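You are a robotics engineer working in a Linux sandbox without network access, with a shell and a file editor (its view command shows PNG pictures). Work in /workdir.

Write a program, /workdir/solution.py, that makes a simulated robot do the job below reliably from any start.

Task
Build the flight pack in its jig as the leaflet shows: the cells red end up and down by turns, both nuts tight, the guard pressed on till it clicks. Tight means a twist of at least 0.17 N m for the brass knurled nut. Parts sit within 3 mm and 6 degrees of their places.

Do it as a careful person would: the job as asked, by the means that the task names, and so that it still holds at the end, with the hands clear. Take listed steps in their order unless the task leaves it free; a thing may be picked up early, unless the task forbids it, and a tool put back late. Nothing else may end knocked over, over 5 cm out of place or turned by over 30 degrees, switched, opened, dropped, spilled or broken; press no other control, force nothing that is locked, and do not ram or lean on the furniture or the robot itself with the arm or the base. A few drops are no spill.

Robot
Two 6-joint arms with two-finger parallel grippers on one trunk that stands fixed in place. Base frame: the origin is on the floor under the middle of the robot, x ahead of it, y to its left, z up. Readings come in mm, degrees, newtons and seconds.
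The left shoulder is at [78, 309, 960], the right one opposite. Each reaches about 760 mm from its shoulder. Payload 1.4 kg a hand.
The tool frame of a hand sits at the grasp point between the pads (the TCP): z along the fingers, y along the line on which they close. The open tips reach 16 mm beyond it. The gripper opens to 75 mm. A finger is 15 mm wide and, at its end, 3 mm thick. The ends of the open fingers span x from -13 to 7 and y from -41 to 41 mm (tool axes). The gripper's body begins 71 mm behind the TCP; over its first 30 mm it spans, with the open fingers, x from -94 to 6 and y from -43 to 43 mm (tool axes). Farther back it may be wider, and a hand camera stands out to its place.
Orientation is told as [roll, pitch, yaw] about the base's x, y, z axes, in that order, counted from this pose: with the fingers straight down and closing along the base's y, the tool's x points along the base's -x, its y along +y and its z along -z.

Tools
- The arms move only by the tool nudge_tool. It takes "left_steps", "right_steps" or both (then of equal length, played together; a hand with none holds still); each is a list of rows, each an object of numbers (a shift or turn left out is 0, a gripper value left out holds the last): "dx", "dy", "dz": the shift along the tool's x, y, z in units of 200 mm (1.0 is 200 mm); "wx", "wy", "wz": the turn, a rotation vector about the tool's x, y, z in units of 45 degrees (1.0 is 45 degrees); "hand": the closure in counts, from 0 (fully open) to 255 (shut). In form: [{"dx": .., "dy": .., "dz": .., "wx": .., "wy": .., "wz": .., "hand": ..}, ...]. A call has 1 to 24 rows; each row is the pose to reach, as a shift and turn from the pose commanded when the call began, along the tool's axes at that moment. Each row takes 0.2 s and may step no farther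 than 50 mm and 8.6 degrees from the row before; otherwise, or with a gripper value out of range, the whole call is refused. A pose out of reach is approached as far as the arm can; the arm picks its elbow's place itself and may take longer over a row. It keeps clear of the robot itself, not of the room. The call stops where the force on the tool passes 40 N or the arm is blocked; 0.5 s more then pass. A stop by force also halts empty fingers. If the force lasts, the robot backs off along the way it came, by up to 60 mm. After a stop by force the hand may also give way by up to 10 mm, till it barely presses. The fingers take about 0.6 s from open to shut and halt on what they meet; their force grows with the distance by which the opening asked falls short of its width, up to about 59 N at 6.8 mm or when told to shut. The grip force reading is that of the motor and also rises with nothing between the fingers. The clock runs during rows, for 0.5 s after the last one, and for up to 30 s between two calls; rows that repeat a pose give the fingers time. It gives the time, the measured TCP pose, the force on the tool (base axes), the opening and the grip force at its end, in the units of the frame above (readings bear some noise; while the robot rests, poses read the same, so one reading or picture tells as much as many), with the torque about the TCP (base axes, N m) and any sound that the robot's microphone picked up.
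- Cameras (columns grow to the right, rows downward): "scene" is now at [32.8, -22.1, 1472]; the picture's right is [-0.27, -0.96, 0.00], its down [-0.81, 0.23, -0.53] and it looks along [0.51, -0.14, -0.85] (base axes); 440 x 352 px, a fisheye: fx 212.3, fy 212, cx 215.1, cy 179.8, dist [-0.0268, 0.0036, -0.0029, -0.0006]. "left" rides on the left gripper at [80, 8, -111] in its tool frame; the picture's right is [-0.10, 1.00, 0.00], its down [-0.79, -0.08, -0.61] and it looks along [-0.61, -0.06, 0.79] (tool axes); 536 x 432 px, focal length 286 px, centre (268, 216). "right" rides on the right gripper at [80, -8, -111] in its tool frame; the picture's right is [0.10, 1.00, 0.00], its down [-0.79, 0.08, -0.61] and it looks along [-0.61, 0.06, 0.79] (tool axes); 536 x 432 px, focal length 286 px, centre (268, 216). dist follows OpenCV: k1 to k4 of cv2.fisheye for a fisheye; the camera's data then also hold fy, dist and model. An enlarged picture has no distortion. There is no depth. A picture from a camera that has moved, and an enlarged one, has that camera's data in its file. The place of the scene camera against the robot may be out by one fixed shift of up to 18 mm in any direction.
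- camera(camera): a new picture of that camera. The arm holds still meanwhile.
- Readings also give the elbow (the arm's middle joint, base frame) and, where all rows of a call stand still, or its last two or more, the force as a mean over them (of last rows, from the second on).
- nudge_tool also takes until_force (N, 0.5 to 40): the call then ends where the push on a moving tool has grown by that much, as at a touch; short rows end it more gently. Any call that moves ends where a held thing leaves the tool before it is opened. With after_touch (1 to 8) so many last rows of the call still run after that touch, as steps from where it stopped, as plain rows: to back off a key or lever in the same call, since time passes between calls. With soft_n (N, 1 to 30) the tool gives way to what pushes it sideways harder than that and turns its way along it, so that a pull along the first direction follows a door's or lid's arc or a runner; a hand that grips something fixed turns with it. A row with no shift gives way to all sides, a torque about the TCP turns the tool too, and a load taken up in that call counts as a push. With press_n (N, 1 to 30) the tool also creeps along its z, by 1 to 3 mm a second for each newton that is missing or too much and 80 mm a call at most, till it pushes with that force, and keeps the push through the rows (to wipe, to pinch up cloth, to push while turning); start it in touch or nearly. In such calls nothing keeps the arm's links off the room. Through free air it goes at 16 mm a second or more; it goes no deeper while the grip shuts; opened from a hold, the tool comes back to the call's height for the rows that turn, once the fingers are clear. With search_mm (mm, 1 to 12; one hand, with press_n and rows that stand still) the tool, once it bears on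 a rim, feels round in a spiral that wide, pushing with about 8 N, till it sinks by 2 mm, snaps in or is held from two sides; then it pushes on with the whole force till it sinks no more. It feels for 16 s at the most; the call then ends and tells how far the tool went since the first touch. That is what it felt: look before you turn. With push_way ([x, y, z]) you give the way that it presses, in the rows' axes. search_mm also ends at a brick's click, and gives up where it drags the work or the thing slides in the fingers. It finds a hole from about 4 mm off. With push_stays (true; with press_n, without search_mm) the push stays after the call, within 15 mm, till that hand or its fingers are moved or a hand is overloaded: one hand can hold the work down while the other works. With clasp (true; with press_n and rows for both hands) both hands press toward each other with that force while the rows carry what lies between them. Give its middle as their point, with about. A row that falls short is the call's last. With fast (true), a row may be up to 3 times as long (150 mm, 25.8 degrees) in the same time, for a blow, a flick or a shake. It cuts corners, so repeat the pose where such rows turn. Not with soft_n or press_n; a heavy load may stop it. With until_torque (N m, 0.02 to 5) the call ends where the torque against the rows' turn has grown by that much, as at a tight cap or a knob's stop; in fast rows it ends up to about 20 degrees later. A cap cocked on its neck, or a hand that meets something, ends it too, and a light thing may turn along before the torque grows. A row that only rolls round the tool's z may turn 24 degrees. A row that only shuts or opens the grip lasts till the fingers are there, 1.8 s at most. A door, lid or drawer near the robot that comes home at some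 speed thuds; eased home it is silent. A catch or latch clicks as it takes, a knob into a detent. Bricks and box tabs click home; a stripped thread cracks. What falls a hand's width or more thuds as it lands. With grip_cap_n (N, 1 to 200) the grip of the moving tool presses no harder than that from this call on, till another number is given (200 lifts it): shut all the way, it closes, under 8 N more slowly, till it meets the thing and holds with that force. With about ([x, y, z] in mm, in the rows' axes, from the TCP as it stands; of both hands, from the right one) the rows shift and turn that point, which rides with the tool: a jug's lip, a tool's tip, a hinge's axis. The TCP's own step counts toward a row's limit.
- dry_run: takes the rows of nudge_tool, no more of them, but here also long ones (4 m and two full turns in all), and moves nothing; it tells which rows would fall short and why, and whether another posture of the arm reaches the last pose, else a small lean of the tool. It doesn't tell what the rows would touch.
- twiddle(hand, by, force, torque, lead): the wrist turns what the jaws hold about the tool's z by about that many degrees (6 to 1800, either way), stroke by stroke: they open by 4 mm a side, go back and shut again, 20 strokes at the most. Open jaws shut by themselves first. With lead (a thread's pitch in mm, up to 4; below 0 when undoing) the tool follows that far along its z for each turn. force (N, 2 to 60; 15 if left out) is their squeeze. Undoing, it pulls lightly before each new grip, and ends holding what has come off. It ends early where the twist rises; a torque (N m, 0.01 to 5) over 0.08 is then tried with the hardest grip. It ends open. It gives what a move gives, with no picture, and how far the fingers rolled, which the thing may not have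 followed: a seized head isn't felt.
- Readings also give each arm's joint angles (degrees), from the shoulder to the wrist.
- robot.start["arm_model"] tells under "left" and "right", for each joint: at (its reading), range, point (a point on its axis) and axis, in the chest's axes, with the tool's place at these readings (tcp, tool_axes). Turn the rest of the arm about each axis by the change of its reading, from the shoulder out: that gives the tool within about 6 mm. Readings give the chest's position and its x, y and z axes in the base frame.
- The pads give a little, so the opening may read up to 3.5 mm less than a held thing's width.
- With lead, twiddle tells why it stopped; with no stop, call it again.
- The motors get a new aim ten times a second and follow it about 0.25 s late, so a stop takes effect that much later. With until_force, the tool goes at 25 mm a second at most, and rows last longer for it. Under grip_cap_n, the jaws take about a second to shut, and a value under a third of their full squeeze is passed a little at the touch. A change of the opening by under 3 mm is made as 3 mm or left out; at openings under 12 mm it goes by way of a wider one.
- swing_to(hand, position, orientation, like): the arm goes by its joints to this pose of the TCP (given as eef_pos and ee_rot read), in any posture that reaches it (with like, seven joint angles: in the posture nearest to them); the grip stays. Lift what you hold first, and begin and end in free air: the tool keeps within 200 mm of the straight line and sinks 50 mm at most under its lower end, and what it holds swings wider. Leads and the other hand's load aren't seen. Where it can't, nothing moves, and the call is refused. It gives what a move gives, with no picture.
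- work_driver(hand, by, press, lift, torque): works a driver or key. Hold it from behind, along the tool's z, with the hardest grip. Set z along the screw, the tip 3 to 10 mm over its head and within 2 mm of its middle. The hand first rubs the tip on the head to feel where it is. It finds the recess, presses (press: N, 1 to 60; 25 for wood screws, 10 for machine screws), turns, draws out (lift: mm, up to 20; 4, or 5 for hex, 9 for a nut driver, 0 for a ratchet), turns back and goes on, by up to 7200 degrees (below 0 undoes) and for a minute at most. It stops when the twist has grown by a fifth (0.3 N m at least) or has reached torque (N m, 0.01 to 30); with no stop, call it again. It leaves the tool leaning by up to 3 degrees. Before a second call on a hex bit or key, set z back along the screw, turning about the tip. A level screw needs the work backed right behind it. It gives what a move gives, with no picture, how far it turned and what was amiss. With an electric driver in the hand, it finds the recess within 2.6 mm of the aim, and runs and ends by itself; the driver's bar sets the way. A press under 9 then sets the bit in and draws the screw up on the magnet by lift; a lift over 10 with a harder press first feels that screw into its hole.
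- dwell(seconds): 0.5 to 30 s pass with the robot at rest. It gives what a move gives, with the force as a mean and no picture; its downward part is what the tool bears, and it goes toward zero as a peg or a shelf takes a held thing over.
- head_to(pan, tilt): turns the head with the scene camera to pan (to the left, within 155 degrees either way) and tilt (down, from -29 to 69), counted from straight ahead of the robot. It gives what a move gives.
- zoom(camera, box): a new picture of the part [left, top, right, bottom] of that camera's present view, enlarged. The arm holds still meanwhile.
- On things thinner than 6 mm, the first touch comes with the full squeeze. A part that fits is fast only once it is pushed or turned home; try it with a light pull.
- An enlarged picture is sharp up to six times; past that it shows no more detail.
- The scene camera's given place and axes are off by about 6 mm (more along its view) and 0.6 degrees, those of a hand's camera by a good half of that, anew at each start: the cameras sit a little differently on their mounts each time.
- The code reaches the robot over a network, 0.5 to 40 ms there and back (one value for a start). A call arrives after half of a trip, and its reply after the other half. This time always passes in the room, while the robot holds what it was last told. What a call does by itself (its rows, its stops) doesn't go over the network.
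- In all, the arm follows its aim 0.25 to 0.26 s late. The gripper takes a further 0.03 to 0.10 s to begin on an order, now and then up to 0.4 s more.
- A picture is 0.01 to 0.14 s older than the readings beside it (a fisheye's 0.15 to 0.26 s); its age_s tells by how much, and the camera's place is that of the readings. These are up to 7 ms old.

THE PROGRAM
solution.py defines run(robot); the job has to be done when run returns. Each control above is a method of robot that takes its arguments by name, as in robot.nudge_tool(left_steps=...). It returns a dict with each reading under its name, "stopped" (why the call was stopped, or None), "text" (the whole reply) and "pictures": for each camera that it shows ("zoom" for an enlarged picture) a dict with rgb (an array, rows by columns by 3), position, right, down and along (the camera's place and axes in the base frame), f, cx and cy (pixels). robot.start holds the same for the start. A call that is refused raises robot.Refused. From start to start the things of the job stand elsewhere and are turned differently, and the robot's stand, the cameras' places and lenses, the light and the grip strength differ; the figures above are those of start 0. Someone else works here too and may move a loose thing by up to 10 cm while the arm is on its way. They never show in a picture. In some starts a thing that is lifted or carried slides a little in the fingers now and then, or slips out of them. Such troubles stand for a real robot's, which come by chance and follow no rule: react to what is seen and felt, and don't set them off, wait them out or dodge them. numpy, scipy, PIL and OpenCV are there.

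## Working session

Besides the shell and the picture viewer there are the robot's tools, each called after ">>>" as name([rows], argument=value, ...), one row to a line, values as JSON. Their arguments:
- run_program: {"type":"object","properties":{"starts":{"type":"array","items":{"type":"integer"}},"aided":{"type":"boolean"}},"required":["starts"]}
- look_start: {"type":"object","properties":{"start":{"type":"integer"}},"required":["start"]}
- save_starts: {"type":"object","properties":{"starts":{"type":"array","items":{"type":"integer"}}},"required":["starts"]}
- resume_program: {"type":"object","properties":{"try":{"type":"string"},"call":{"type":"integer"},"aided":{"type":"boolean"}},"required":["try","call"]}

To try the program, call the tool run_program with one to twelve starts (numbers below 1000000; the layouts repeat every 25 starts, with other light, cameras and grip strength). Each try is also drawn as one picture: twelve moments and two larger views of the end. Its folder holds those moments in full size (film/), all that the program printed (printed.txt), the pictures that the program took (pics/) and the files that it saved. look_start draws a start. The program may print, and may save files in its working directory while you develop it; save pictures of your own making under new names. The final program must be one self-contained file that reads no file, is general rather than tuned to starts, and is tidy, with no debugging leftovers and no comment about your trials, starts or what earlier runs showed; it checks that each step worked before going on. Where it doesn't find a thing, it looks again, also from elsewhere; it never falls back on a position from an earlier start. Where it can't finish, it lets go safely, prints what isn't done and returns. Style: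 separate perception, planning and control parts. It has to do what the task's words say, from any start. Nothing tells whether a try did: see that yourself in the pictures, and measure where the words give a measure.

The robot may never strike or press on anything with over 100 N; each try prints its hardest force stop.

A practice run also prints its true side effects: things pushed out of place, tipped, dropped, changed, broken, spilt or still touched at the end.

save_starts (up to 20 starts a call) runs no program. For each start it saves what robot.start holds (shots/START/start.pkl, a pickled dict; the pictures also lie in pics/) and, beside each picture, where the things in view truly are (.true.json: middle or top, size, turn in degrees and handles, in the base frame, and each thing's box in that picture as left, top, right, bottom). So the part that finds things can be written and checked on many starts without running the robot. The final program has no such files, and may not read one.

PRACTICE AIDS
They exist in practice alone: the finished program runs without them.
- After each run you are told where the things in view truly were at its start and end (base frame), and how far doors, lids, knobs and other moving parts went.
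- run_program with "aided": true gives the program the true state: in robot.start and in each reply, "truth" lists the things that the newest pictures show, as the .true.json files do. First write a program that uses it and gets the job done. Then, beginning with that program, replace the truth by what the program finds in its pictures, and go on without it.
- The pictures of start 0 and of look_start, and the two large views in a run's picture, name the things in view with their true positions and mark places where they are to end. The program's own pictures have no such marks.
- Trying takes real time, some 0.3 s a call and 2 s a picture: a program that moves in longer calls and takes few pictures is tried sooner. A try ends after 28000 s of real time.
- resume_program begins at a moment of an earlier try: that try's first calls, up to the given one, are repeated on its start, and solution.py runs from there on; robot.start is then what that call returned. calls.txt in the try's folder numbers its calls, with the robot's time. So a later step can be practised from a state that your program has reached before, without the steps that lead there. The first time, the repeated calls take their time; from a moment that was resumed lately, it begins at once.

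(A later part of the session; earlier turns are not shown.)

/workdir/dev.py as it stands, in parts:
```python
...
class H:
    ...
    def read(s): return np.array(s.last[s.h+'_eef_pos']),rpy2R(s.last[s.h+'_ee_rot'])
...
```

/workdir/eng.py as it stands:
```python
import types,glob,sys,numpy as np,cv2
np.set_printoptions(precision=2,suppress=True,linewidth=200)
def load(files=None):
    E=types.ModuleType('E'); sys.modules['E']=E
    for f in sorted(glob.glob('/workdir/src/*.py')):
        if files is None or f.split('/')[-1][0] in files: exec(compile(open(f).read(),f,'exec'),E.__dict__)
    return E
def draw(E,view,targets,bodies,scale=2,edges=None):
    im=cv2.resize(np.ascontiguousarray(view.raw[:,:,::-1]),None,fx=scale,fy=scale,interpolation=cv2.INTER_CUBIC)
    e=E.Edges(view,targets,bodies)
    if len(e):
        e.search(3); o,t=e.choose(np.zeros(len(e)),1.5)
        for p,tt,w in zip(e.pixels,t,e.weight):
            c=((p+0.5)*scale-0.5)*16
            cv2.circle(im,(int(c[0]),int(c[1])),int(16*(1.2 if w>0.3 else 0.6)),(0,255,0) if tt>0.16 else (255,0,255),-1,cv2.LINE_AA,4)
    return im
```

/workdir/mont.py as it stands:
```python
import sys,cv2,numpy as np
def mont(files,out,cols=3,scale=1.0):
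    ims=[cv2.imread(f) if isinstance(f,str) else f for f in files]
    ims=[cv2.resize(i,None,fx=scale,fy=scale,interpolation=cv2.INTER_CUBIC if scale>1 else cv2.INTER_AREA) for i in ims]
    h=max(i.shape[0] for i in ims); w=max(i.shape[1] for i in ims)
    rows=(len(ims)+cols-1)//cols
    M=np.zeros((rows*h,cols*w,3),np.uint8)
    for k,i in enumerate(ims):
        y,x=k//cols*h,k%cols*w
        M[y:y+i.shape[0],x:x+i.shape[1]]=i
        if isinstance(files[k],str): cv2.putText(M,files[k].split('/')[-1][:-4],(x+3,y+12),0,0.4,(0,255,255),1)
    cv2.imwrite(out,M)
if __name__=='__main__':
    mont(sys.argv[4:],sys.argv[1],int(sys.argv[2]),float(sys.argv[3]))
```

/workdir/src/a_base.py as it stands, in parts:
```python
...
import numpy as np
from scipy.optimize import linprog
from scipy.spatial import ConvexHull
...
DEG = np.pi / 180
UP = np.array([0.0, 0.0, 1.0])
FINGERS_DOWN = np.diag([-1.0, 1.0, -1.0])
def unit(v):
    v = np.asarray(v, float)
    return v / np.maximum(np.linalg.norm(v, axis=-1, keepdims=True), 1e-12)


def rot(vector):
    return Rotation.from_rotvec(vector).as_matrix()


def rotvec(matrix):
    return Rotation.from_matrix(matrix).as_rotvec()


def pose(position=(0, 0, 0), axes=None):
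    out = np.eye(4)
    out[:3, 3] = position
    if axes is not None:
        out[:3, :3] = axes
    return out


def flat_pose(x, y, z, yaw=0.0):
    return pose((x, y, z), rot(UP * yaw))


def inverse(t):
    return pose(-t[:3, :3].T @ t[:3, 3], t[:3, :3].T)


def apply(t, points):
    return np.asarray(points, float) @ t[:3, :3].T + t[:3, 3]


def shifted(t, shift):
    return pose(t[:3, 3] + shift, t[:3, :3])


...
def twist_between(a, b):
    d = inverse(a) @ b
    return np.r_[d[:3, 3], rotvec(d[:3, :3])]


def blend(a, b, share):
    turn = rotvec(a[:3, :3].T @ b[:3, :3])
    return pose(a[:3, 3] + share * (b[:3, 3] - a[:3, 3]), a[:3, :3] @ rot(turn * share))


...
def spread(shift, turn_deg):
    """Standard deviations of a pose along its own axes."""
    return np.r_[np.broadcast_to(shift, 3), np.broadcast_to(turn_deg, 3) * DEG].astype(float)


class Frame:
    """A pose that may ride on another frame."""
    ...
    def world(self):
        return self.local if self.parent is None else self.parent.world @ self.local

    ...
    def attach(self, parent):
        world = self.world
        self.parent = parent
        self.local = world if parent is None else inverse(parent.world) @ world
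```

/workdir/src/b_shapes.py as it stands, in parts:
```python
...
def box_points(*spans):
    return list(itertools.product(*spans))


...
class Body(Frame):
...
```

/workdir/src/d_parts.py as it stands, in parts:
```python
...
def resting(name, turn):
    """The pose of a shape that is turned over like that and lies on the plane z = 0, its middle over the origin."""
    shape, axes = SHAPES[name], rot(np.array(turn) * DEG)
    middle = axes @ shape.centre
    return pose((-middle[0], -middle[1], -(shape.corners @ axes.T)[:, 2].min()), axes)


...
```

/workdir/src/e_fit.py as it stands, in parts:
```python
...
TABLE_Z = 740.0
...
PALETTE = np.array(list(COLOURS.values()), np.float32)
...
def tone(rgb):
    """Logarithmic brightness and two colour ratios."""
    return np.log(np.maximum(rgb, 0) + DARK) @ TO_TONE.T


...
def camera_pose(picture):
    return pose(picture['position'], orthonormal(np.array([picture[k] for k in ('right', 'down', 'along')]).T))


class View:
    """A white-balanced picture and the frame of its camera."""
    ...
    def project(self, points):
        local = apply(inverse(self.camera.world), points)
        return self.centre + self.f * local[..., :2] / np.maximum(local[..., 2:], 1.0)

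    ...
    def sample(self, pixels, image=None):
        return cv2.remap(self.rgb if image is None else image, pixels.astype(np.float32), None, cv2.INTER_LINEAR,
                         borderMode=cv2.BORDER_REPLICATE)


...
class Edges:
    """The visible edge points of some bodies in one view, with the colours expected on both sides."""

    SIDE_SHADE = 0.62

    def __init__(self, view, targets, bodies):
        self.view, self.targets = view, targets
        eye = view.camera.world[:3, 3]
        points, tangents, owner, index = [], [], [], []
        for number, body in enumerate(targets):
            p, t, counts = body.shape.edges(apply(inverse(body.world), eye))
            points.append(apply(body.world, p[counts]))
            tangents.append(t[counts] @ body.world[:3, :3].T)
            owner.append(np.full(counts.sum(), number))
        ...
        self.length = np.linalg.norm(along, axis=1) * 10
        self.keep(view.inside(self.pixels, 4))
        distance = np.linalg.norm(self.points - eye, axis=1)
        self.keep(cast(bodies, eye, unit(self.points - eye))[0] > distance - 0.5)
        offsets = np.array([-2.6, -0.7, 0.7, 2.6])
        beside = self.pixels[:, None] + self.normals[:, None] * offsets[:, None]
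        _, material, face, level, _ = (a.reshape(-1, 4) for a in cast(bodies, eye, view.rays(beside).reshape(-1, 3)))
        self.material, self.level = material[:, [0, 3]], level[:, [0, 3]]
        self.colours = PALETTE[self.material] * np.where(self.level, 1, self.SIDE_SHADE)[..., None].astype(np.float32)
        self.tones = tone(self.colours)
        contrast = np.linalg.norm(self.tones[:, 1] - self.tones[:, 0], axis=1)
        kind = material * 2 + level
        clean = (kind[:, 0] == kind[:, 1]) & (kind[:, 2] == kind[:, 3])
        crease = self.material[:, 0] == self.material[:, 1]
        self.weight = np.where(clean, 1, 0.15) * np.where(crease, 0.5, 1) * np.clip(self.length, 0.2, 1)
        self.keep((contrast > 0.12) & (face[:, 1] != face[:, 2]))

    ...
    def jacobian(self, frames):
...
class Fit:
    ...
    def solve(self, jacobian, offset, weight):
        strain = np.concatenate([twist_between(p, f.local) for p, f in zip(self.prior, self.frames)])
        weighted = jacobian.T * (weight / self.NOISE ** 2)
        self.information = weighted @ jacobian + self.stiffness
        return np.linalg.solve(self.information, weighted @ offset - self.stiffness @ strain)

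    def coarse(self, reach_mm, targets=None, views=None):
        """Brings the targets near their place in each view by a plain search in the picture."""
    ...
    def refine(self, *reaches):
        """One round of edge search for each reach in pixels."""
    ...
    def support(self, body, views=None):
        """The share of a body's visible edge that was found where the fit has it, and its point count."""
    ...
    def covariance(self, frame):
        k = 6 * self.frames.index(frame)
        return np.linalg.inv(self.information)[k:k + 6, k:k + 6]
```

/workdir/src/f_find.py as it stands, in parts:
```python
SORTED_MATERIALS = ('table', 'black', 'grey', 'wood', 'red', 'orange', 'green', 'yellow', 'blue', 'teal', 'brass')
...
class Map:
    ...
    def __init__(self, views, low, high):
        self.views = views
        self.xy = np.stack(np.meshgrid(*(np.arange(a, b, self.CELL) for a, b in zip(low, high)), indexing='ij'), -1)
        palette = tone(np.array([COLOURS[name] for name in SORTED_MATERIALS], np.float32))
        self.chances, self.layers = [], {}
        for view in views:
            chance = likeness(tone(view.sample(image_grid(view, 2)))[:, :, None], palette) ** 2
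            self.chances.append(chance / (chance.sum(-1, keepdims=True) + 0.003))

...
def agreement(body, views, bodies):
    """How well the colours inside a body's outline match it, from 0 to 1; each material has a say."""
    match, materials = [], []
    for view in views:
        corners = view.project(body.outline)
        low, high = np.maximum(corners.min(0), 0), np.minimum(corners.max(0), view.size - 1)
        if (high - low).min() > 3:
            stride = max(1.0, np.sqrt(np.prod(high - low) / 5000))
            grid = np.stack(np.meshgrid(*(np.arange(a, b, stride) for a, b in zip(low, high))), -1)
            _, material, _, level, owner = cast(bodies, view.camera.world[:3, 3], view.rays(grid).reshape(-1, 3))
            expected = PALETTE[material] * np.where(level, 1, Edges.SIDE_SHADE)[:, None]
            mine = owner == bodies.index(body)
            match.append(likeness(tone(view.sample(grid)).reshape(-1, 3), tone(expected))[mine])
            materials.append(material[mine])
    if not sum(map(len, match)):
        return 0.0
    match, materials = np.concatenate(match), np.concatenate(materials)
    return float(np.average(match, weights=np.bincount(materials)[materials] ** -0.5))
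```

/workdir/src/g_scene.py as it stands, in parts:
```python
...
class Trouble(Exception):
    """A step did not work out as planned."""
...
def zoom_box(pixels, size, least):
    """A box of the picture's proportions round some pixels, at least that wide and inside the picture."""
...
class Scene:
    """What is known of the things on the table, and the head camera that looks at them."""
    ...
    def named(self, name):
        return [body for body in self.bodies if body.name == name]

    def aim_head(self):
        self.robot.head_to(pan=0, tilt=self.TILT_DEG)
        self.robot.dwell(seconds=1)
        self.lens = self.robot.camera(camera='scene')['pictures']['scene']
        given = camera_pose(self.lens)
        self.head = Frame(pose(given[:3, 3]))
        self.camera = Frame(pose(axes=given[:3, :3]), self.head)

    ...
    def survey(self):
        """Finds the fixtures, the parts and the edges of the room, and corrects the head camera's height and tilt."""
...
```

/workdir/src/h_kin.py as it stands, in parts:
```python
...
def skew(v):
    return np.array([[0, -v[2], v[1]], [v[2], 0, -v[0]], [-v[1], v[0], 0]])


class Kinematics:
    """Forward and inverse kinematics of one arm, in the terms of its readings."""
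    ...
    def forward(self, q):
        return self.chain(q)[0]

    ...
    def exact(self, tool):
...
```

```bash
cd /workdir; cat > src/c_colours.py <<'E'
# Colour of each material on a level and on an upright face, in a picture where the table top reads 200.
COLOURS = dict(
    table=((200, 200, 200), (150, 150, 150)), robot=((24, 24, 24), (24, 24, 24)), black=((43, 45, 50), (19, 20, 21)),
    grey=((108, 114, 124), (50, 50, 52)), white=((190, 190, 190), (135, 137, 136)),
    steel=((148, 146, 143), (106, 105, 106)), wood=((184, 168, 132), (102, 89, 63)), red=((166, 34, 29), (104, 21, 18)),
    orange=((206, 98, 34), (105, 44, 13)), green=((32, 99, 42), (18, 55, 24)), yellow=((201, 169, 41), (132, 106, 12)),
    copper=((160, 118, 38), (100, 72, 24)), gold=((95, 72, 26), (70, 52, 20)), blue=((79, 98, 121), (40, 50, 63)),
    teal=((32, 118, 100), (30, 84, 69)), brass=((146, 104, 31), (122, 92, 34)))
MATERIALS = list(COLOURS)

E
python3 - <<'E'
s=open('src/e_fit.py').read()
s=s.replace('''    SIDE_SHADE = 0.62

''','')
s=s.replace('''        self.colours = PALETTE[self.material] * np.where(self.level, 1, self.SIDE_SHADE)[..., None].astype(np.float32)
        self.tones = tone(self.colours)
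''','''        self.tones = tone(PALETTE[self.material, 1 - self.level])
''')
open('src/e_fit.py','w').write(s)
s=open('src/f_find.py').read()
s=s.replace("[COLOURS[name] for name in SORTED_MATERIALS]","[COLOURS[name][0] for name in SORTED_MATERIALS]")
s=s.replace("expected = PALETTE[material] * np.where(level, 1, Edges.SIDE_SHADE)[:, None]","expected = PALETTE[material, 1 - level]")
open('src/f_find.py','w').write(s)
E
cat > src/i_plan.py <<'E'
TIP = np.array([0.0, 0.0, 10.0])
TIP_CORNERS = np.array([[6.2, 0, 16], [-5.8, 0, 16], [-26.5, 0, -12.8]])
FULL_OPENING = 75.0
LEAST_ROOM = 5 * DEG
LEAST_GAP = 1.2


class Surroundings:
    """Tells how far the gripper and what it holds stay from the things on the table and from the room."""

    FAR = 40.0
    FINGERS = FINGER_HULLS[1]
    FINGER_CORNERS = np.vstack([hull.corners for hull in FINGERS])
    PALM_CORNERS = np.vstack([hull.corners for hull in PALM_HULLS])

    def __init__(self, scene, without=(), extra=()):
        bodies = [body for body in [*scene.bodies, scene.leaflet, *extra] if body not in without]
        self.points = np.vstack([apply(body.world, body.shape.skin) for body in bodies]).astype(np.float32)
        self.walls = np.array([-inverse(wall)[0] for wall in scene.walls])

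    def near(self, frame, low, high):
        local = (self.points - frame[:3, 3].astype(np.float32)) @ frame[:3, :3].astype(np.float32)
        return local[((local > low - self.FAR) & (local < high + self.FAR)).all(1)]

    def from_walls(self, points):
        return (points @ self.walls[:, :3].T + self.walls[:, 3]).min()

    def from_hulls(self, hulls, points):
        return min((points @ hull.planes[:, :3].T + hull.planes[:, 3]).max(1).min(initial=self.FAR) for hull in hulls)

    def gripper(self, tool, opening):
        """The bulky parts behind the fingers are given a wider berth."""
        local = self.near(tool, np.array([-100, -66, -200]), np.array([100, 66, 16]))
        folded = np.c_[local[:, 0], np.abs(local[:, 1]) - opening / 2, local[:, 2]]
        fingers = self.FINGER_CORNERS + (0, opening / 2, 0)
        bulk = apply(tool, np.vstack([self.PALM_CORNERS, fingers[16:], fingers[16:] * (1, -1, 1)]))
        tips = apply(tool, np.vstack([fingers[:8], fingers[:8] * (1, -1, 1)]))
        bulk_gap = min(self.from_hulls(PALM_HULLS, local), bulk[:, 2].min() - TABLE_Z, self.from_walls(bulk))
        return min(self.from_hulls(self.FINGERS, folded), self.from_walls(tips), bulk_gap - 4)

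    def part(self, shape, place):
        local = self.near(place, shape.low, shape.high)
        gap = self.FAR
        for p in shape.solids:
            out = np.abs(local - (p.x, p.y, (p.z0 + p.z1) / 2)) - (p.hx, p.hy, (p.z1 - p.z0) / 2)
            if p.round:
                out = np.c_[np.hypot(local[:, 0] - p.x, local[:, 1] - p.y) - p.r, out[:, 2]]
            gap = (np.linalg.norm(np.maximum(out, 0), axis=1) + np.minimum(out.max(1), 0)).min(initial=gap)
        return min(gap, self.from_walls(apply(place, shape.corners)))

    def travel(self, tool, opening, held):
        """Clearance in free flight, where the table counts as well."""
        gap = min(self.gripper(tool, opening), lowest_tip(tool) - TABLE_Z)
        if held is not None:
            place = tool @ held.local
            gap = min(gap, self.part(held.shape, place), apply(place, held.shape.corners)[:, 2].min() - TABLE_Z)
        return gap


def lowest_tip(tools):
    return tools[..., 2, 3] + (tools[..., 2, :3] @ TIP_CORNERS.T).min(-1)


class Grasps:
    """The ways to hold a kind of part: tool poses in its frame, its width between the fingers, and a cost."""

    def __init__(self, spots, turns, leans=range(-50, 51, 5)):
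        """Spots give where the fingertips go and what that costs; turns give the closing way and the width."""
        rows = []
        for (*point, cost), (turn, width), lean in itertools.product(spots, turns.items(), leans):
            axes = rot(UP * turn * DEG) @ rot((0, lean * DEG, 0)) @ FINGERS_DOWN
            rows.append((pose(point - axes @ TIP, axes), width, cost))
        self.holds, self.widths, self.costs = map(np.array, zip(*rows))


def bar_spots(heights):
    return [(x, 0, z, (x / 45) ** 2 + cost) for x in range(-60, 61, 15) for z, cost in heights.items()]


ANY_LEAN = range(-180, 180, 5)
FLAT_BAR_GRASPS = Grasps(bar_spots({7.8: 0, 9.6: 0.3, 11.5: 1.5}), {0: 27, 180: 27})
GRASPS = dict(
    shell=Grasps(bar_spots({18.5: 0, 21: 0.3}), {0: 27, 180: 27}), spacer=FLAT_BAR_GRASPS, cover=FLAT_BAR_GRASPS,
    board=Grasps([(CONNECTOR_X, 0, 9.8, 0), (CONNECTOR_X, 0, 11.8, 0.3)], {0: 13.2, 90: 21, 180: 13.2, 270: 21}),
    cell=Grasps([(0, 0, 53, 0), (0, 0, 12, 0)], {0: 18}, ANY_LEAN),
    nut=Grasps([(0, 0, 8.6, 0), (0, 0, 10.6, 0.2)], {0: 22.3}, ANY_LEAN),
    guard=Grasps([(0, 0, 9, 0), (0, 0, 11, 0.2)], {0: 13.2, 90: 20.8, 180: 13.2, 270: 20.8}, ANY_LEAN))


def spins(name):
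    count = SYMMETRY[name] or 36
    return np.array([flat_pose(0, 0, 0, 2 * np.pi * k / count) for k in range(count)])


class Stop:
    """A place where a part is taken or left, and how far the hand must rise over it."""

    def __init__(self, name, place, rise, around, taking):
        self.name, self.place, self.rise, self.around, self.taking = name, place, rise, around, taking
        self.gaps = {}

    def tools(self, picks=slice(None)):
        return (self.place @ spins(self.name))[None] @ GRASPS[self.name].holds[picks, None]

    def reach_costs(self, arm):
        return reach_costs(arm, self.tools(), self.rise)

    def clearance(self, grasp, spin):
        """The gripper's clearance on the way down, and the opening that gives the most of it."""
        if (grasp, spin) not in self.gaps:
            tool, width = self.tools([grasp])[0, spin], GRASPS[self.name].widths[grasp]
            options = []
            for play in (9.0, 6.0, 3.5):
                gap = play
                for height in np.linspace(0, self.rise, 4):
                    gap = min(gap, self.around.gripper(shifted(tool, UP * height), width + 2 * play))
                    if gap < LEAST_GAP:
                        break
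                options.append((gap, width + 2 * play))
                if gap >= 0.7 * play:
                    break
            self.gaps[grasp, spin] = max(options)
        return self.gaps[grasp, spin]

    def best_spin(self, grasp, costs):
        """The cheapest of the part's like-looking turns for a grasp: cost, tool pose and opening."""
        best = (np.inf, None, None)
        for spin in np.argsort(costs):
            if costs[spin] >= best[0]:
                break
            gap, opening = self.clearance(grasp, spin)
            cost = costs[spin] + 2.5 * max(0, 1 - gap / 6) ** 2
            if gap >= LEAST_GAP and cost < best[0]:
                best = (cost, self.tools([grasp])[0, spin], opening)
        return best


def reach_costs(arm, tools, rise):
    """Infinite where the arm cannot hold the tool so; low for an upright hand and joints far from their ends."""
    tools = tools.copy()
    lean = np.arccos(np.clip(-tools[..., 2, 2], -1, 1))
    sound = (lean < 66 * DEG) & (np.abs(tools[..., 2, 1]) < 0.2) & (lowest_tip(tools) > TABLE_Z + 0.9)
    tools[..., :3, 3] -= arm.errors.base_shift
    room = arm.kin.solve(tools)[1]
    tools[..., 2, 3] += rise
    room = np.minimum(room, arm.kin.solve(tools)[1])
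    cost = 3 * np.maximum(0, 1 - room / (20 * DEG)) ** 2 + (lean / (42 * DEG)) ** 4 + 0.5 * (lean / (42 * DEG)) ** 2
    return np.where(sound & (room > LEAST_ROOM), cost, np.inf)


class Transfer:
    """One arm takes a part with one grasp and leaves it elsewhere."""

    def __init__(self, arm, grasp, cost, source, taking, target, leaving):
        self.arm, self.cost, self.source, self.target = arm, cost, source, target
        self.width = GRASPS[source.name].widths[grasp]
        _, self.take_tool, self.take_opening = taking
        _, self.leave_tool, self.leave_opening = leaving


def plan_transfer(arms, source, target, limit=np.inf):
    """The cheapest way to move a part between two stops with one grasp, or None."""
    best, options = None, []
    for arm in arms:
        take, leave = source.reach_costs(arm), target.reach_costs(arm)
        own = GRASPS[source.name].costs + (0.25 if arm.parked else 0)
        bound = own + take.min(1) + 1.5 * leave.min(1)
        options += [(bound[k], own[k], k, arm, take[k], leave[k]) for k in np.flatnonzero(np.isfinite(bound))]
    for bound, own, grasp, arm, take, leave in sorted(options, key=lambda option: option[0]):
        if bound >= limit:
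            break
        taking = source.best_spin(grasp, take)
        if np.isfinite(taking[0]):
            leaving = target.best_spin(grasp, leave)
            cost = own + taking[0] + 1.5 * leaving[0]
            if cost < limit:
                best, limit = Transfer(arm, grasp, cost, source, taking, target, leaving), cost
    return best


def raised_posture(kin, q, level, tuck, held):
    """The posture with the elbow bent further and the shoulder tipped back till hand and part are above a level."""
    for lift in np.arange(0, 50, 2) * DEG:
        out = q + np.array([0, -lift - tuck / 2, tuck, lift - tuck / 2, 0, 0])
        out = np.clip(out, kin.limits[:, 0] + LEAST_ROOM, kin.limits[:, 1] - LEAST_ROOM)
        tool = kin.forward(out)
        lowest = lowest_tip(tool)
        if held is not None:
            lowest = min(lowest, apply(tool @ held.local, held.shape.corners)[:, 2].min())
        if lowest >= TABLE_Z + level:
            break
    return out


def leg_clearance(arm, around, a, b, wanted):
    """How much the clearance along a straight leg in joint space falls short of what is wanted at each end."""
    count = int(np.abs((b - a) * (500, 500, 450, 300, 260, 130)).sum() / 14) + 2
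    shortfall = 0.0
    start, end = arm.error_at(a), arm.error_at(b)
    for share in np.linspace(0, 1, count):
        tool = displaced(arm.kin.forward(a + (b - a) * share), start + (end - start) * share)
        need = min(wanted[0] + 4 * count * share, wanted[1] + 4 * count * (1 - share), TRAVEL_GAP)
        shortfall = max(shortfall, need - around.travel(tool, arm.opening, arm.held))
        if shortfall > 12:
            break
    return shortfall


TRAVEL_GAP = 20.0


def plan_route(arm, around, goal):
    """Postures that take the arm to a goal posture clear of everything, as low and direct as may be."""
    ends = [arm.q, goal]
    gaps = [min(around.travel(arm.true_tool(q), arm.opening, arm.held) - 3, TRAVEL_GAP) for q in ends]
    if leg_clearance(arm, around, *ends, gaps) <= 0:
        return [goal]
    routes = []
    for level, tucks in itertools.product((45, 75, 105, 130, 160, 200), ((0, 0), (20, 0), (0, 20), (30, 30))):
        vias = [raised_posture(arm.kin, q, level, tuck * DEG, arm.held) for q, tuck in zip(ends, tucks)]
        shortfall = leg_clearance(arm, around, *vias, (TRAVEL_GAP, TRAVEL_GAP))
        if shortfall <= 12:
            shortfall = max(shortfall, *(leg_clearance(arm, around, q, via, (gap, TRAVEL_GAP))
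                                         for q, via, gap in zip(ends, vias, gaps)))
        if shortfall <= 0:
            return [*vias, goal]
        routes.append((shortfall, [*vias, goal]))
    shortfall, route = min(routes, key=lambda item: item[0])
    if shortfall > 12:
        raise Trouble('no clear way for the arm')
    return route


E
cat > src/k_arm.py <<'E'
# ======================================================================================
# Control
# ======================================================================================

def displaced(tool, error):
    """A pose shifted, and turned about its own origin, along the base axes."""
    return pose(tool[:3, 3] + error[:3], rot(error[3:]) @ tool[:3, :3])


def displacement(a, b):
    return np.r_[b[:3, 3] - a[:3, 3], rotvec(b[:3, :3] @ a[:3, :3].T)]


class ArmErrors:
    """Learns from the pictures how the tool's true pose differs from the one that the motors tell.

    It is a Gaussian process over postures: a misplaced base, joint offsets that vary smoothly, and a local rest.
    """

    BASE = spread((12, 12, 4), (0.3, 0.3, 0.7)) ** 2
    JOINT_OFFSET = (np.array([0.6, 0.8, 0.8, 1.8, 1.8, 1.8]) * DEG) ** 2
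    JOINT_CHANGE = (np.array([0.15, 0.3, 0.3, 0.5, 0.5, 0.5]) * DEG) ** 2
    LOCAL = spread(0.7, 0.25) ** 2
    PIVOT = np.array([500.0, 0.0, TABLE_Z])

    def __init__(self, kin):
        self.kin, self.samples = kin, []
        self.base_shift = np.zeros(3)

    def features(self, q):
        lever = skew(self.kin.forward(q)[:3, 3] - self.PIVOT)
        return np.block([[np.eye(3), -lever], [np.zeros((3, 3)), np.eye(3)]]), self.kin.jacobian(q)

    def kernel(self, a, b):
        (qa, na, base_a, joints_a), (qb, nb, base_b, joints_b) = a, b
        apart = ((qa[:, None] - qb) ** 2).sum(-1)
        joints = self.JOINT_OFFSET + self.JOINT_CHANGE * np.exp(-apart / (2 * 0.7 ** 2))[..., None]
        local = np.exp(-np.sqrt(apart) / 0.3 - np.abs(na[:, None] - nb) / 6)
        out = (np.einsum('aik,k,bjk->aibj', base_a, self.BASE, base_b, optimize=True)
               + np.einsum('aik,abk,bjk->aibj', joints_a, joints, joints_b, optimize=True)
               + np.einsum('ab,ij->aibj', local, np.diag(self.LOCAL)))
        return out.reshape(6 * len(qa), -1)

    def add(self, q, error, covariance):
        number = self.samples[-1][1] + 1 if self.samples else 0
        self.samples.append((q, number, *self.features(q), error, covariance))
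        if len(self.samples) > 45:
            postures = np.array([sample[0] for sample in self.samples])
            nearest = [np.linalg.norm(postures[k + 1:] - postures[k], axis=1).min() for k in range(len(postures) - 6)]
            del self.samples[int(np.argmin(nearest))]
        *self.inputs, errors, noises = map(np.array, zip(*self.samples))
        self.precision = np.linalg.inv(self.kernel(self.inputs, self.inputs) + block_diag(*noises))
        self.weights = self.precision @ errors.ravel()
        self.base_shift = (self.BASE * (self.inputs[2].reshape(-1, 6).T @ self.weights))[:3]

    def predict(self, q):
        """The expected error at a posture, and its covariance."""
        number = self.samples[-1][1] + 0.3 if self.samples else 0
        here = [np.array([item]) for item in (q, number, *self.features(q))]
        own = self.kernel(here, here)
        if not self.samples:
            return np.zeros(6), own
        link = self.kernel(here, self.inputs)
        return link @ self.weights, own - link @ self.precision @ link.T


class Arm:
    """One arm with its gripper and camera. It moves by joint angles and allows for the joints' friction."""

    FRICTION = np.array([0.45, 1.4, 0.65, 0.62, 0.62, 0.65]) * DEG
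    ROW_SPAN = np.array([3.6, 3.6, 4.5, 6.0, 6.0, 7.0]) * DEG

    def __init__(self, robot, side):
        self.robot, self.side = robot, side
        self.kin = Kinematics(robot.start, side)
        self.errors = ArmErrors(self.kin)
        self.tool = Frame(np.eye(4))
        self.jaws = {sign: Frame(np.eye(4), self.tool) for sign in (-1, 1)}
        self.fingers = [Body('finger', hull, np.eye(4), self.jaws[sign])
                        for sign in (-1, 1) for hull in FINGER_HULLS[sign]]
        self.bodies = self.fingers + [Body('palm', hull, np.eye(4), self.tool) for hull in PALM_HULLS]
        self.held, self.parked = None, False
        self.sag, self.friction = np.zeros(6), self.FRICTION.copy()
        self.take_readings(robot.start)
        self.command = self.read
        self.camera = Frame(inverse(self.read) @ camera_pose(robot.start['pictures'][side]), self.tool)
        sign = 1 if side == 'left' else -1
        self.park_posture = self.kin.exact(pose((200, 480 * sign, 980), rot(UP * sign * 45 * DEG) @ FINGERS_DOWN))

    def reading(self, name):
        return self.reply[f'{self.side}_{name}']

    def take_readings(self, reply):
        self.reply = reply
        axes = Rotation.from_euler('xyz', self.reading('ee_rot'), degrees=True).as_matrix() @ FINGERS_DOWN
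        self.read = pose(self.reading('eef_pos'), axes)
        self.q = self.kin.exact(self.read)
        self.opening = self.reading('width')
        self.tool.local = displaced(self.read, self.error_at(self.q))
        for sign, jaw in self.jaws.items():
            jaw.local = pose((0, sign * self.opening / 2, 0))

    def error_at(self, q):
        return self.errors.predict(q)[0]

    def true_tool(self, q):
        return displaced(self.kin.forward(q), self.error_at(q))

    def posture_for(self, tool):
        """The joint readings at which the tool truly has that pose."""
        q = self.q if np.abs(self.kin.solve(tool)[0] - self.q).max() < 0.2 else self.kin.solve(tool)[0]
        for _ in range(3):
            q = self.kin.exact(displaced(tool, -self.error_at(q)))
        return q

    def send(self, postures, opening=None, **options):
        """Commands these joint angles, one row each."""
        aims = [self.kin.forward(q) for q in postures]
        poses = []
        for before, after in zip([self.command] + aims, aims):
            twist = twist_between(before, after)
            count = int(max(np.linalg.norm(twist[:3]) / 48, np.linalg.norm(twist[3:]) / (8.2 * DEG))) + 1
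            poses += [blend(before, after, (k + 1) / count) for k in range(count)]
        for first in range(0, len(poses), 24):
            rows = []
            for aim in poses[first:first + 24]:
                values = twist_between(self.command, aim) / np.repeat([200, 45 * DEG], 3)
                rows.append(dict(zip(('dx', 'dy', 'dz', 'wx', 'wy', 'wz'), map(float, values))))
                if opening is not None:
                    rows[-1]['hand'] = int(np.clip(round(255 * (1 - opening / FULL_OPENING)), 0, 255))
            self.take_readings(self.robot.nudge_tool(**{f'{self.side}_steps': rows}, **options))
            self.command = aim
            if self.reply['stopped']:
                break
        self.parked = False
        return self.reply

    def with_friction(self, postures):
        """Commands that lead the wanted postures by what each joint trails in its direction of travel."""
        out, way = [], np.zeros(6)
        path = np.array([self.q, *postures])
        for k, q in enumerate(postures):
            ahead = path[min(k + 2, len(postures))] - path[k]
            way = np.where(np.abs(ahead) > 0.03 * DEG, np.sign(ahead), way)
            out.append(q + self.sag + way * self.friction)
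        return out, way

    def follow(self, postures, opening=None, **options):
        """Goes along the postures, then rests with no pull on the joints."""
        commands, way = self.with_friction(postures)
        return self.send(commands + [commands[-1]] * 2 + [postures[-1] + self.sag], opening, **options)

    def travel(self, route, opening=None):
        """Goes through the postures of a route with a soft start and end."""
        corners = np.array([self.q, *route])
        marks = np.r_[0, np.cumsum(np.abs(np.diff(corners, axis=0) / self.ROW_SPAN).max(1) + 1e-6)]
        count = int(marks[-1]) + 4
        speed = np.minimum(1, np.minimum(np.arange(1, count + 1), np.arange(count, 0, -1)) / 4)
        along = np.cumsum(speed) / speed.sum() * marks[-1]
        return self.follow(list(np.array([np.interp(along, marks, column) for column in corners.T]).T), opening)

    def line(self, tool, step=6.0):
        """Postures along the straight way to a true tool pose."""
        goal = self.kin.forward(self.posture_for(tool))
        twist = twist_between(self.read, goal)
        count = int(max(np.linalg.norm(twist[:3]) / step, np.linalg.norm(twist[3:]) / (step * 0.5 * DEG))) + 1
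        return [self.kin.exact(blend(self.read, goal, (k + 1) / count)) for k in range(count)]

    def grip(self, opening):
        return self.send([self.kin.exact(self.command)], opening)

    def wide_view(self):
        self.lens = self.robot.camera(camera=self.side)['pictures'][self.side]
        return View(self.lens, self.camera)

    def close_view(self, wide, points):
        """An enlarged picture of these points, or None where it would add little to the wide one."""
        box = zoom_box(wide.project(points), wide.size, wide.size[0] / 4)
        if box[2] - box[0] < 0.7 * wide.size[0]:
            view = View(self.robot.zoom(camera=self.side, box=box)['pictures']['zoom'], self.camera)
            return view

    def tool_spread(self):
        """How well the tool's pose is known, along its own axes."""
        axes = block_diag(*[self.read[:3, :3]] * 2)
        return np.sqrt(np.diag(axes.T @ self.errors.predict(self.q)[1] @ axes))

    def learn(self, covariance):
        """Takes the tool frame's present pose as measured."""
        axes = block_diag(*[self.tool.local[:3, :3]] * 2)
        noise = axes @ covariance @ axes.T + np.diag(spread(0.15, 0.06) ** 2)
        self.errors.add(self.q, displacement(self.read, self.tool.local), noise)


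E
sed -i 's/^from scipy.optimize import linprog/from scipy.linalg import block_diag\nfrom scipy.optimize import linprog/' src/a_base.py
cat > t_plan.py <<'E'
import eng,pickle,numpy as np,cv2,glob,json,time,sys
E=eng.load('abcdefghik')
class R: pass
def desc(t):
    if t is None: return None
    f=lambda T,o:'(lean %d yaw %d room %d op %d)'%(np.degrees(np.arcsin(-T[2,0])),np.degrees(np.arctan2(-T[0,1],T[1,1])),np.degrees(t.arm.kin.solve(T)[1]),o-t.width)
    return '%s %.1f %s %s x%d'%(t.arm.side[0],t.cost,f(t.take_tool,t.take_opening),f(t.leave_tool,t.leave_opening),E.apply(E.inverse(t.source.place)@t.take_tool,E.TIP)[0])
for s in map(int,sys.argv[1:]):
    r=R(); r.start=pickle.load(open(f'shots/{s}/start.pkl','rb')); arms=[E.Arm(r,h) for h in('left','right')]
    B,walls,leaf,cam=pickle.load(open(f'/tmp/scene{s}.pkl','rb'))
    sc=E.Scene(None); sc.bodies=[E.Body(n,E.SHAPES[n],w) for n,w in B]; sc.walls=walls; sc.leaflet=E.Body('leaflet',E.SHAPES['leaflet'],leaf)
    S=sc.named('jig')[0].world@E.pose((0,0,5.5)); print('start',s,S[:3,3])
    cells=sorted(sc.named('cell'),key=lambda c:-c.world[2,2])
    steps=[(sc.named('shell')[0],S,25)]+[(c,S@E.pose((E.POCKETS[k],0,4))@E.resting('cell',E.OVER if k%2 else E.UPRIGHT),35) for c,k in zip(cells,(0,2,4,1,3,5))]
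    steps+=[(sc.named(n)[0],S@E.pose((0,0,z)),103-z) for n,z in(('spacer',54.5),('board',69),('cover',71))]+[(n,S@E.pose((x,0,81)),22) for n,x in zip(sc.named('nut'),E.POSTS)]+[(sc.named('guard')[0],S@E.pose((26,0,81)),20)]
    for b,goal,rise in steps:
        t0=time.time(); a=E.Surroundings(sc); a2=E.Surroundings(sc,[b],[E.Body(b.name,b.shape,goal)])
        t=E.plan_transfer(arms,E.Stop(b.name,b.world,30,a,True),E.Stop(b.name,goal,rise,a2,False))
        if b.name!='cell' or t is None or t.cost>4: print('  ',b.name,desc(t),'%.1fs'%(time.time()-t0))
        b.local=goal
E
python3 t_plan.py 0 1 2 4
```

```text
start 0 [ 561.82 -108.69  745.5 ]
   shell r 3.8 (lean 25 yaw -83 room 30 op 18) (lean 24 yaw 90 room 8 op 7) x14 1.1s
   cell r 8.0 (lean 45 yaw 40 room 7 op 18) (lean 45 yaw 70 room 25 op 18) x0 0.9s
   cell l 10.2 (lean 49 yaw -79 room 21 op 18) (lean 50 yaw -69 room 9 op 18) x0 0.5s
   cell r 5.7 (lean 45 yaw 50 room 10 op 18) (lean 45 yaw 80 room 20 op 18) x0 0.2s
   spacer r 3.0 (lean -20 yaw 93 room 13 op 18) (lean -19 yaw -89 room 10 op 18) x0 0.0s
   board r 7.0 (lean 35 yaw -38 room 41 op 18) (lean 34 yaw 90 room 9 op 18) x26 0.3s
   cover None 0.0s
   nut r 2.9 (lean 29 yaw -10 room 21 op 17) (lean 30 yaw 20 room 15 op 11) x0 0.5s
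   nut r 2.0 (lean 29 yaw 49 room 17 op 17) (lean 30 yaw 70 room 17 op 17) x0 0.5s
   guard r 1.7 (lean 25 yaw 26 room 23 op 17) (lean 25 yaw 0 room 19 op 17) x0 0.3s
start 1 [528.79 -77.25 745.5 ]
   shell r 1.8 (lean 15 yaw 89 room 18 op 18) (lean 15 yaw 89 room 12 op 18) x15 0.7s
   cell l 5.5 (lean 44 yaw 29 room 38 op 18) (lean 44 yaw -80 room 13 op 18) x0 0.6s
   cell r 6.1 (lean 44 yaw 49 room 8 op 18) (lean 45 yaw 79 room 28 op 18) x0 0.4s
   spacer r 1.2 (lean -14 yaw 89 room 33 op 18) (lean -15 yaw -90 room 13 op 18) x14 0.0s
   board r 8.8 (lean 44 yaw 59 room 7 op 18) (lean 44 yaw 0 room 38 op 18) x26 0.1s
   cover r 1.2 (lean -15 yaw -68 room 32 op 18) (lean -15 yaw -90 room 13 op 18) x14 0.0s
   nut l 2.3 (lean 29 yaw 19 room 48 op 17) (lean 29 yaw -60 room 15 op 17) x0 0.4s
   nut r 0.6 (lean -14 yaw 150 room 13 op 17) (lean -15 yaw -90 room 19 op 17) x0 0.3s
   guard l 7.8 (lean 45 yaw 6 room 33 op 17) (lean 44 yaw 0 room 8 op 11) x0 0.1s
start 2 [554.69  34.3  745.5 ]
   shell r 5.3 (lean -30 yaw -96 room 38 op 18) (lean -29 yaw -90 room 8 op 18) x59 0.2s
   cell l 5.4 (lean 34 yaw -80 room 26 op 18) (lean 35 yaw -70 room 11 op 18) x0 0.8s
   spacer r 4.4 (lean -30 yaw -79 room 25 op 18) (lean -29 yaw -90 room 5 op 18) x-30 0.0s
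   board r 6.8 (lean 39 yaw 3 room 27 op 18) (lean 40 yaw 0 room 18 op 18) x25 0.1s
   cover None 0.0s
   nut l 1.5 (lean -19 yaw -110 room 27 op 17) (lean -20 yaw 89 room 11 op 17) x0 0.5s
   nut r 4.5 (lean 35 yaw 20 room 10 op 7) (lean 35 yaw 59 room 19 op 17) x0 1.3s
   guard l 4.2 (lean 34 yaw -53 room 39 op 17) (lean 35 yaw 0 room 15 op 17) x0 0.3s
start 4 [521.43 144.37 745.5 ]
   shell l 0.7 (lean 5 yaw -110 room 25 op 18) (lean 4 yaw -89 room 16 op 18) x-14 0.9s
   spacer l 1.6 (lean 25 yaw -89 room 14 op 18) (lean 24 yaw -89 room 20 op 18) x14 0.0s
   board None 0.0s
   cover r 9.8 (lean 49 yaw 71 room 32 op 18) (lean 50 yaw 90 room 10 op 18) x44 0.0s
   nut l 0.0 (lean -4 yaw -90 room 28 op 17) (lean -4 yaw 90 room 20 op 17) x0 0.0s
   nut l 1.3 (lean -19 yaw -109 room 28 op 17) (lean -19 yaw 90 room 11 op 17) x0 0.9s
   guard l 0.9 (lean -10 yaw 65 room 27 op 18) (lean -9 yaw 90 room 14 op 18) x0 0.9s
```

```bash
cd /workdir; cat > src/l_hands.py <<'E'
IN_HAND = spread((2.5, 1.0, 2.5), (1.5, 4, 1.5))


class Hands:
    """Looks and moves that the assembly steps are made of."""

    def __init__(self, robot, scene):
        self.robot, self.scene = robot, scene
        self.arms = [Arm(robot, side) for side in ('left', 'right')]

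    def park(self, arm):
        if not arm.parked:
            self.fly(arm, arm.park_posture)
            arm.parked = True

    def fly(self, arm, posture, opening=None):
        for other in self.arms:
            if other is not arm:
                self.park(other)
        around = Surroundings(self.scene, without=[arm.held])
        arm.travel(plan_route(arm, around, posture), opening)

    def calibrate(self, arm):
        """Finds the hand camera's place from the fingers, and the hand's place from the things on the table."""
        jig = self.scene.named('jig')[0].centre
        way = unit((jig - arm.kin.base) * (1, 1, 0))
        axes = rot(UP * np.arctan2(way[1], way[0])) @ rot((0, -10 * DEG, 0)) @ FINGERS_DOWN
        spot = arm.kin.base * (1, 1, 0) + way * 390 + UP * (TABLE_Z + 190)
        self.fly(arm, arm.kin.exact(pose(spot, axes)), FULL_OPENING)
        wide = arm.wide_view()
        tips = apply(arm.tool.world, box_points((-20, 8), (-50, 50), (-15, 18)))
        views = [view for view in (wide, arm.close_view(wide, tips)) if view]
        ends = [body for body in arm.fingers if body.shape.high[2] > -20]
        Fit(views, ends, arm.bodies, {arm.camera: spread((2.5, 2.5, 5), 0.3)}).refine(16, 10, 5, 3, 2)
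        things = self.scene.bodies
        fit = Fit([wide], things, things + arm.bodies, {arm.tool: arm.tool_spread()})
        fit.coarse(60).refine(16, 10, 6, 3, 2)
        arm.learn(fit.covariance(arm.tool))

    def observe(self, arm, focus, loose, head=False):
        """Fits the hand and the loose bodies to new pictures of the focus points; nearby things serve as marks."""
        middle = focus.mean(0)
        marks = [body for body in self.scene.bodies
                 if body not in loose and np.linalg.norm(body.outline - middle, axis=1).min() < 170]
        targets, bodies = [*loose, *marks], self.scene.bodies + arm.bodies
        doubt = arm.tool_spread() * 1.5
        free = {arm.tool: doubt, **{body: spread((0.6, 0.6, 0.05), (0.05, 0.05, 0.2)) for body in marks}, **loose}
        wide = arm.wide_view()
        views = [wide] + ([self.scene.view(focus)] if head else [])
        fit = Fit(views, targets, bodies, free)
        fit.refine(12, 7, 3)
        close = arm.close_view(wide, focus)
        if close:
            views.append(close)
        fit.refine(5, 3, 2)
        arm.learn(fit.covariance(arm.tool))
        return fit

    def steer(self, arm, tool, tolerance=1.5, tries=3, step=6.0):
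        """Brings the tool to a true pose, as near as the readings can tell."""
        arm.follow(arm.line(tool, step))
        for _ in range(tries):
            if np.linalg.norm(arm.tool.world[:3, 3] - tool[:3, 3]) < tolerance:
                break
            arm.follow(arm.line(tool, step))

    def take(self, part, plan):
        arm = plan.arm
        hold = inverse(part.world) @ plan.take_tool
        self.fly(arm, arm.posture_for(shifted(plan.take_tool, UP * plan.source.rise)), plan.take_opening)
        for height in (plan.source.rise * 0.5, 0):
            self.observe(arm, part.outline, {part: spread((3, 3, 0.05), (0.05, 0.05, 2))})
            self.steer(arm, shifted(part.world @ hold, UP * height))
        self.observe(arm, part.outline, {part: spread((1, 1, 0.05), (0.05, 0.05, 1))})
        arm.grip(0)
        part.attach(arm.tool)
        arm.held = part
        self.steer(arm, shifted(arm.tool.world, UP * plan.source.rise), 4)
        self.observe(arm, part.outline, {part: spread(2.5, 3)})
        return plan.leave_tool @ inverse(hold)


E
cat > harness.py <<'E'
import sys,time,pickle,copyreg,io,numpy as np,cv2
sys.path.insert(0,'/workdir')
import eng
from mont import mont
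E=eng.load()
class Robot:
    def __init__(s,robot,base=0): s.r=robot; s.n=base; s.start=robot.start; s.Refused=robot.Refused; s.last=robot.start; s.truth=robot.start.get('truth'); s.log=[]; s.t=robot.start.get('time_s',0)
    def __getattr__(s,n):
        def f(**k):
            r=getattr(s.r,n)(**k); s.n+=1; s.t=r.get('time_s',s.t)
            if r.get('truth'): s.truth=r['truth']
            s.log.append((s.n,n,k,{a:b for a,b in r.items() if a!='pictures'})); return r
        return f
class P(pickle.Pickler):
    def persistent_id(s,o):
        if isinstance(o,Robot): return ('robot',)
        for k,v in E.SHAPES.items():
            if o is v: return ('shape',k)
class U(pickle.Unpickler):
    def persistent_load(s,p): return s.robot if p[0]=='robot' else E.SHAPES[p[1]]
def save(robot,obj,tag=''):
    with open(f'ck_{robot.n:04d}{tag}.pkl','wb') as f: P(f).dump(obj)
    print('checkpoint',robot.n,tag)
def load(path,robot):
    u=U(open(path,'rb')); u.robot=robot; return u.load()
def show(fit,name,scale=1):
    ims=[eng.draw(E,v,fit.targets,fit.bodies,scale) for v in fit.views]; mont(ims,name+'.jpg',len(ims))
def tw(a,b):
    d=E.displacement(a,b); return np.r_[d[:3],d[3:]/E.DEG]
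def trace_observe(robot):
    old=E.Hands.observe
    def observe(self,arm,focus,loose,*a,**k):
        t0=arm.tool.world; b0={b:b.local for b in loose}; c=time.process_time()
        fit=old(self,arm,focus,loose,*a,**k); c=time.process_time()-c
        print('  obs',robot.n,'tool',tw(t0,arm.tool.world),*['%s %s sup %.2f/%d'%(b.name,(E.twist_between(b0[b],b.local)/np.repeat([1,E.DEG],3)).round(1),*fit.support(b)) for b in loose],'%.1fs'%c)
        show(fit,'o%04d'%robot.n); return fit
    E.Hands.observe=observe
E
cat > solution.py <<'E'
import sys; sys.path.insert(0,'/workdir')
from harness import *
def run(robot):
    robot=Robot(robot); trace_observe(robot)
    sc=E.Scene(robot); H=E.Hands(robot,sc)
    for arm in H.arms: arm.travel([arm.park_posture]); arm.parked=True
    sc.aim_head(); sc.survey()
    for arm in H.arms:
        m=arm.camera.local; H.calibrate(arm); print(arm.side,'mount',E.twist_between(m,arm.camera.local),'err',tw(arm.read,arm.tool.world),arm.errors.base_shift)
        show(E.Fit([E.View(arm.lens,arm.camera)],sc.bodies+arm.fingers,sc.bodies+arm.bodies,{arm.tool:np.ones(6)}),'cal'+arm.side)
    b=sc.named('shell')[0]; goal=sc.named('jig')[0].world@E.pose((0,0,5.5))
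    plan=E.plan_transfer(H.arms,E.Stop(b.name,b.world,30,E.Surroundings(sc),True),E.Stop(b.name,goal,25,E.Surroundings(sc,[b],[E.Body(b.name,b.shape,goal)]),False))
    goal=H.take(b,plan); arm=plan.arm; print('width',arm.opening,arm.reading('grasp_force'))
    H.fly(arm,arm.posture_for(E.shifted(goal,E.UP*25)@E.inverse(b.local)))
    jig=sc.named('jig')[0]
    for h in(13,12,12):
        H.observe(arm,np.vstack([b.outline,jig.outline]),{b:E.spread(1.5,1.5)},head=True)
        goal=jig.world@E.pose((0,0,5.5)); print('miss',tw(goal,b.world))
        H.steer(arm,E.shifted(goal,E.UP*h)@E.inverse(b.local),0.8); print('  after',tw(goal,b.world))
    save(robot,(H,arm,b,goal))
E
```

```text
(no output)
```

>>> run_program(starts=[1])

```text
start 1: the program ran to its end; ended at 88 s after 51 calls; force stops 0; side effects: pack shell is still touched; picture: runs/013_start1/film.png
truly, at the start (base frame, mm): cell shell middle [388.0, -329.0, 786.0], turned -90.0 degrees; lithium cell middle [478.0, 164.0, 776.0], turned -90.0 degrees; lithium cell middle [478.0, 216.0, 776.0], turned -90.0 degrees; lithium cell middle [534.0, 113.0, 776.0], turned -90.0 degrees; lithium cell middle [534.0, 216.0, 776.0], turned -90.0 degrees; lithium cell middle [478.0, 112.0, 776.0], turned -90.0 degrees; orange spacer frame middle [456.0, -311.0, 745.0], turned -90.0 degrees; green contact board middle [623.0, -288.0, 750.0], turned -31.0 degrees; blue pack cover middle [398.0, -81.0, 745.0], turned -68.0 degrees; brass knurled nut middle [428.0, 72.0, 746.0], turned 86.0 degrees; brass knurled nut middle [413.0, 194.0, 746.0], turned -107.0 degrees; red connector guard middle [446.0, 288.0, 747.0], turned -82.0 degrees
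truly, at the end (base frame, mm): cell shell middle [527.0, -71.0, 804.0], turned -90.0 degrees; lithium cell middle [478.0, 164.0, 776.0], turned -90.0 degrees; lithium cell middle [478.0, 216.0, 776.0], turned -90.0 degrees; lithium cell middle [534.0, 113.0, 776.0], turned -90.0 degrees; lithium cell middle [534.0, 216.0, 776.0], turned -90.0 degrees; lithium cell middle [478.0, 112.0, 776.0], turned -90.0 degrees; lithium cell middle [534.0, 164.0, 776.0], turned -90.0 degrees; orange spacer frame middle [456.0, -311.0, 745.0], turned -90.0 degrees; green contact board middle [623.0, -288.0, 750.0], turned -31.0 degrees; blue pack cover middle [398.0, -81.0, 745.0], turned -68.0 degrees; brass knurled nut middle [428.0, 72.0, 746.0], turned 86.0 degrees; brass knurled nut middle [413.0, 194.0, 746.0], turned -107.0 degrees; flight pack leaflet middle [730.0, -52.0, 885.0], turned -88.0 degrees
left mount [-0.94  0.85  3.1  -0.   -0.    0.  ] err [ 4.97  2.64 -2.08  1.57  2.28  1.39] [11.74 -3.33  0.82]
right mount [ 3.64  1.36  1.5  -0.    0.   -0.  ] err [ 2.05 -8.81 -0.74 -1.93 -0.63  0.8 ] [ 0.24 -3.03 -0.12]
  obs 21 tool [ 2.14  2.79  1.62  0.64 -0.32  0.07] shell [ 0.  -0.3 -0.  -0.  -0.  -0. ] sup 0.92/196 0.2s
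  obs 24 tool [ 0.05 -0.48  0.34  0.09  0.01 -0.1 ] shell [-0.1  0.  -0.  -0.  -0.   0. ] sup 0.92/191 0.2s
  obs 29 tool [ 0.16  0.07 -0.06  0.    0.02 -0.02] shell [-0.1 -0.1 -0.  -0.  -0.   0. ] sup 0.90/160 0.2s
  obs 32 tool [-0.12 -0.15 -0.01  0.06  0.01  0.03] shell [-0.  -0.4  0.  -0.2  0.  -0.1] sup 0.86/150 0.2s
width 26.4 51.8
  obs 35 tool [ 1.2  -1.79  2.02 -0.77 -1.16  0.3 ] shell [-0.5  0.2  0.1 -0.1  0.3 -0.2] sup 0.75/461 0.4s
miss [-1.77 -3.4  19.77 -0.92 -0.16 -0.01]
  after [-1.59  0.03 12.78 -0.11  0.23  0.04]
  obs 41 tool [-0.04 -1.21 -2.64  0.03  0.66 -0.22] shell [ 0.5 -0.4 -0.2 -0.1  0.1  0.2] sup 0.84/468 0.4s
miss [-2.15 -1.74  9.96  0.    0.99  0.23]
  after [-0.66 -1.36 10.13 -0.34  0.21 -0.18]
  obs 47 tool [ 0.45 -1.02 -0.79 -0.02  0.2  -0.13] shell [ 0.1  0.2  0.3  0.1 -0.2 -0. ] sup 0.84/435 0.4s
miss [-0.15 -2.48  9.6  -0.52  0.3  -0.33]
  after [ 0.74 -0.88 12.72 -0.32 -0.08 -0.06]
checkpoint 51
```

```bash
cd /workdir/runs/013_start1; python3 ../../mont.py /tmp/m.png 1 1 o0029.jpg o0041.jpg; tail -5 calls.txt | cut -c1-200
```

```text
47 82.0 s zoom
48 83.7 s nudge_tool
49 85.0 s nudge_tool
50 86.3 s nudge_tool
51 87.7 s nudge_tool
```

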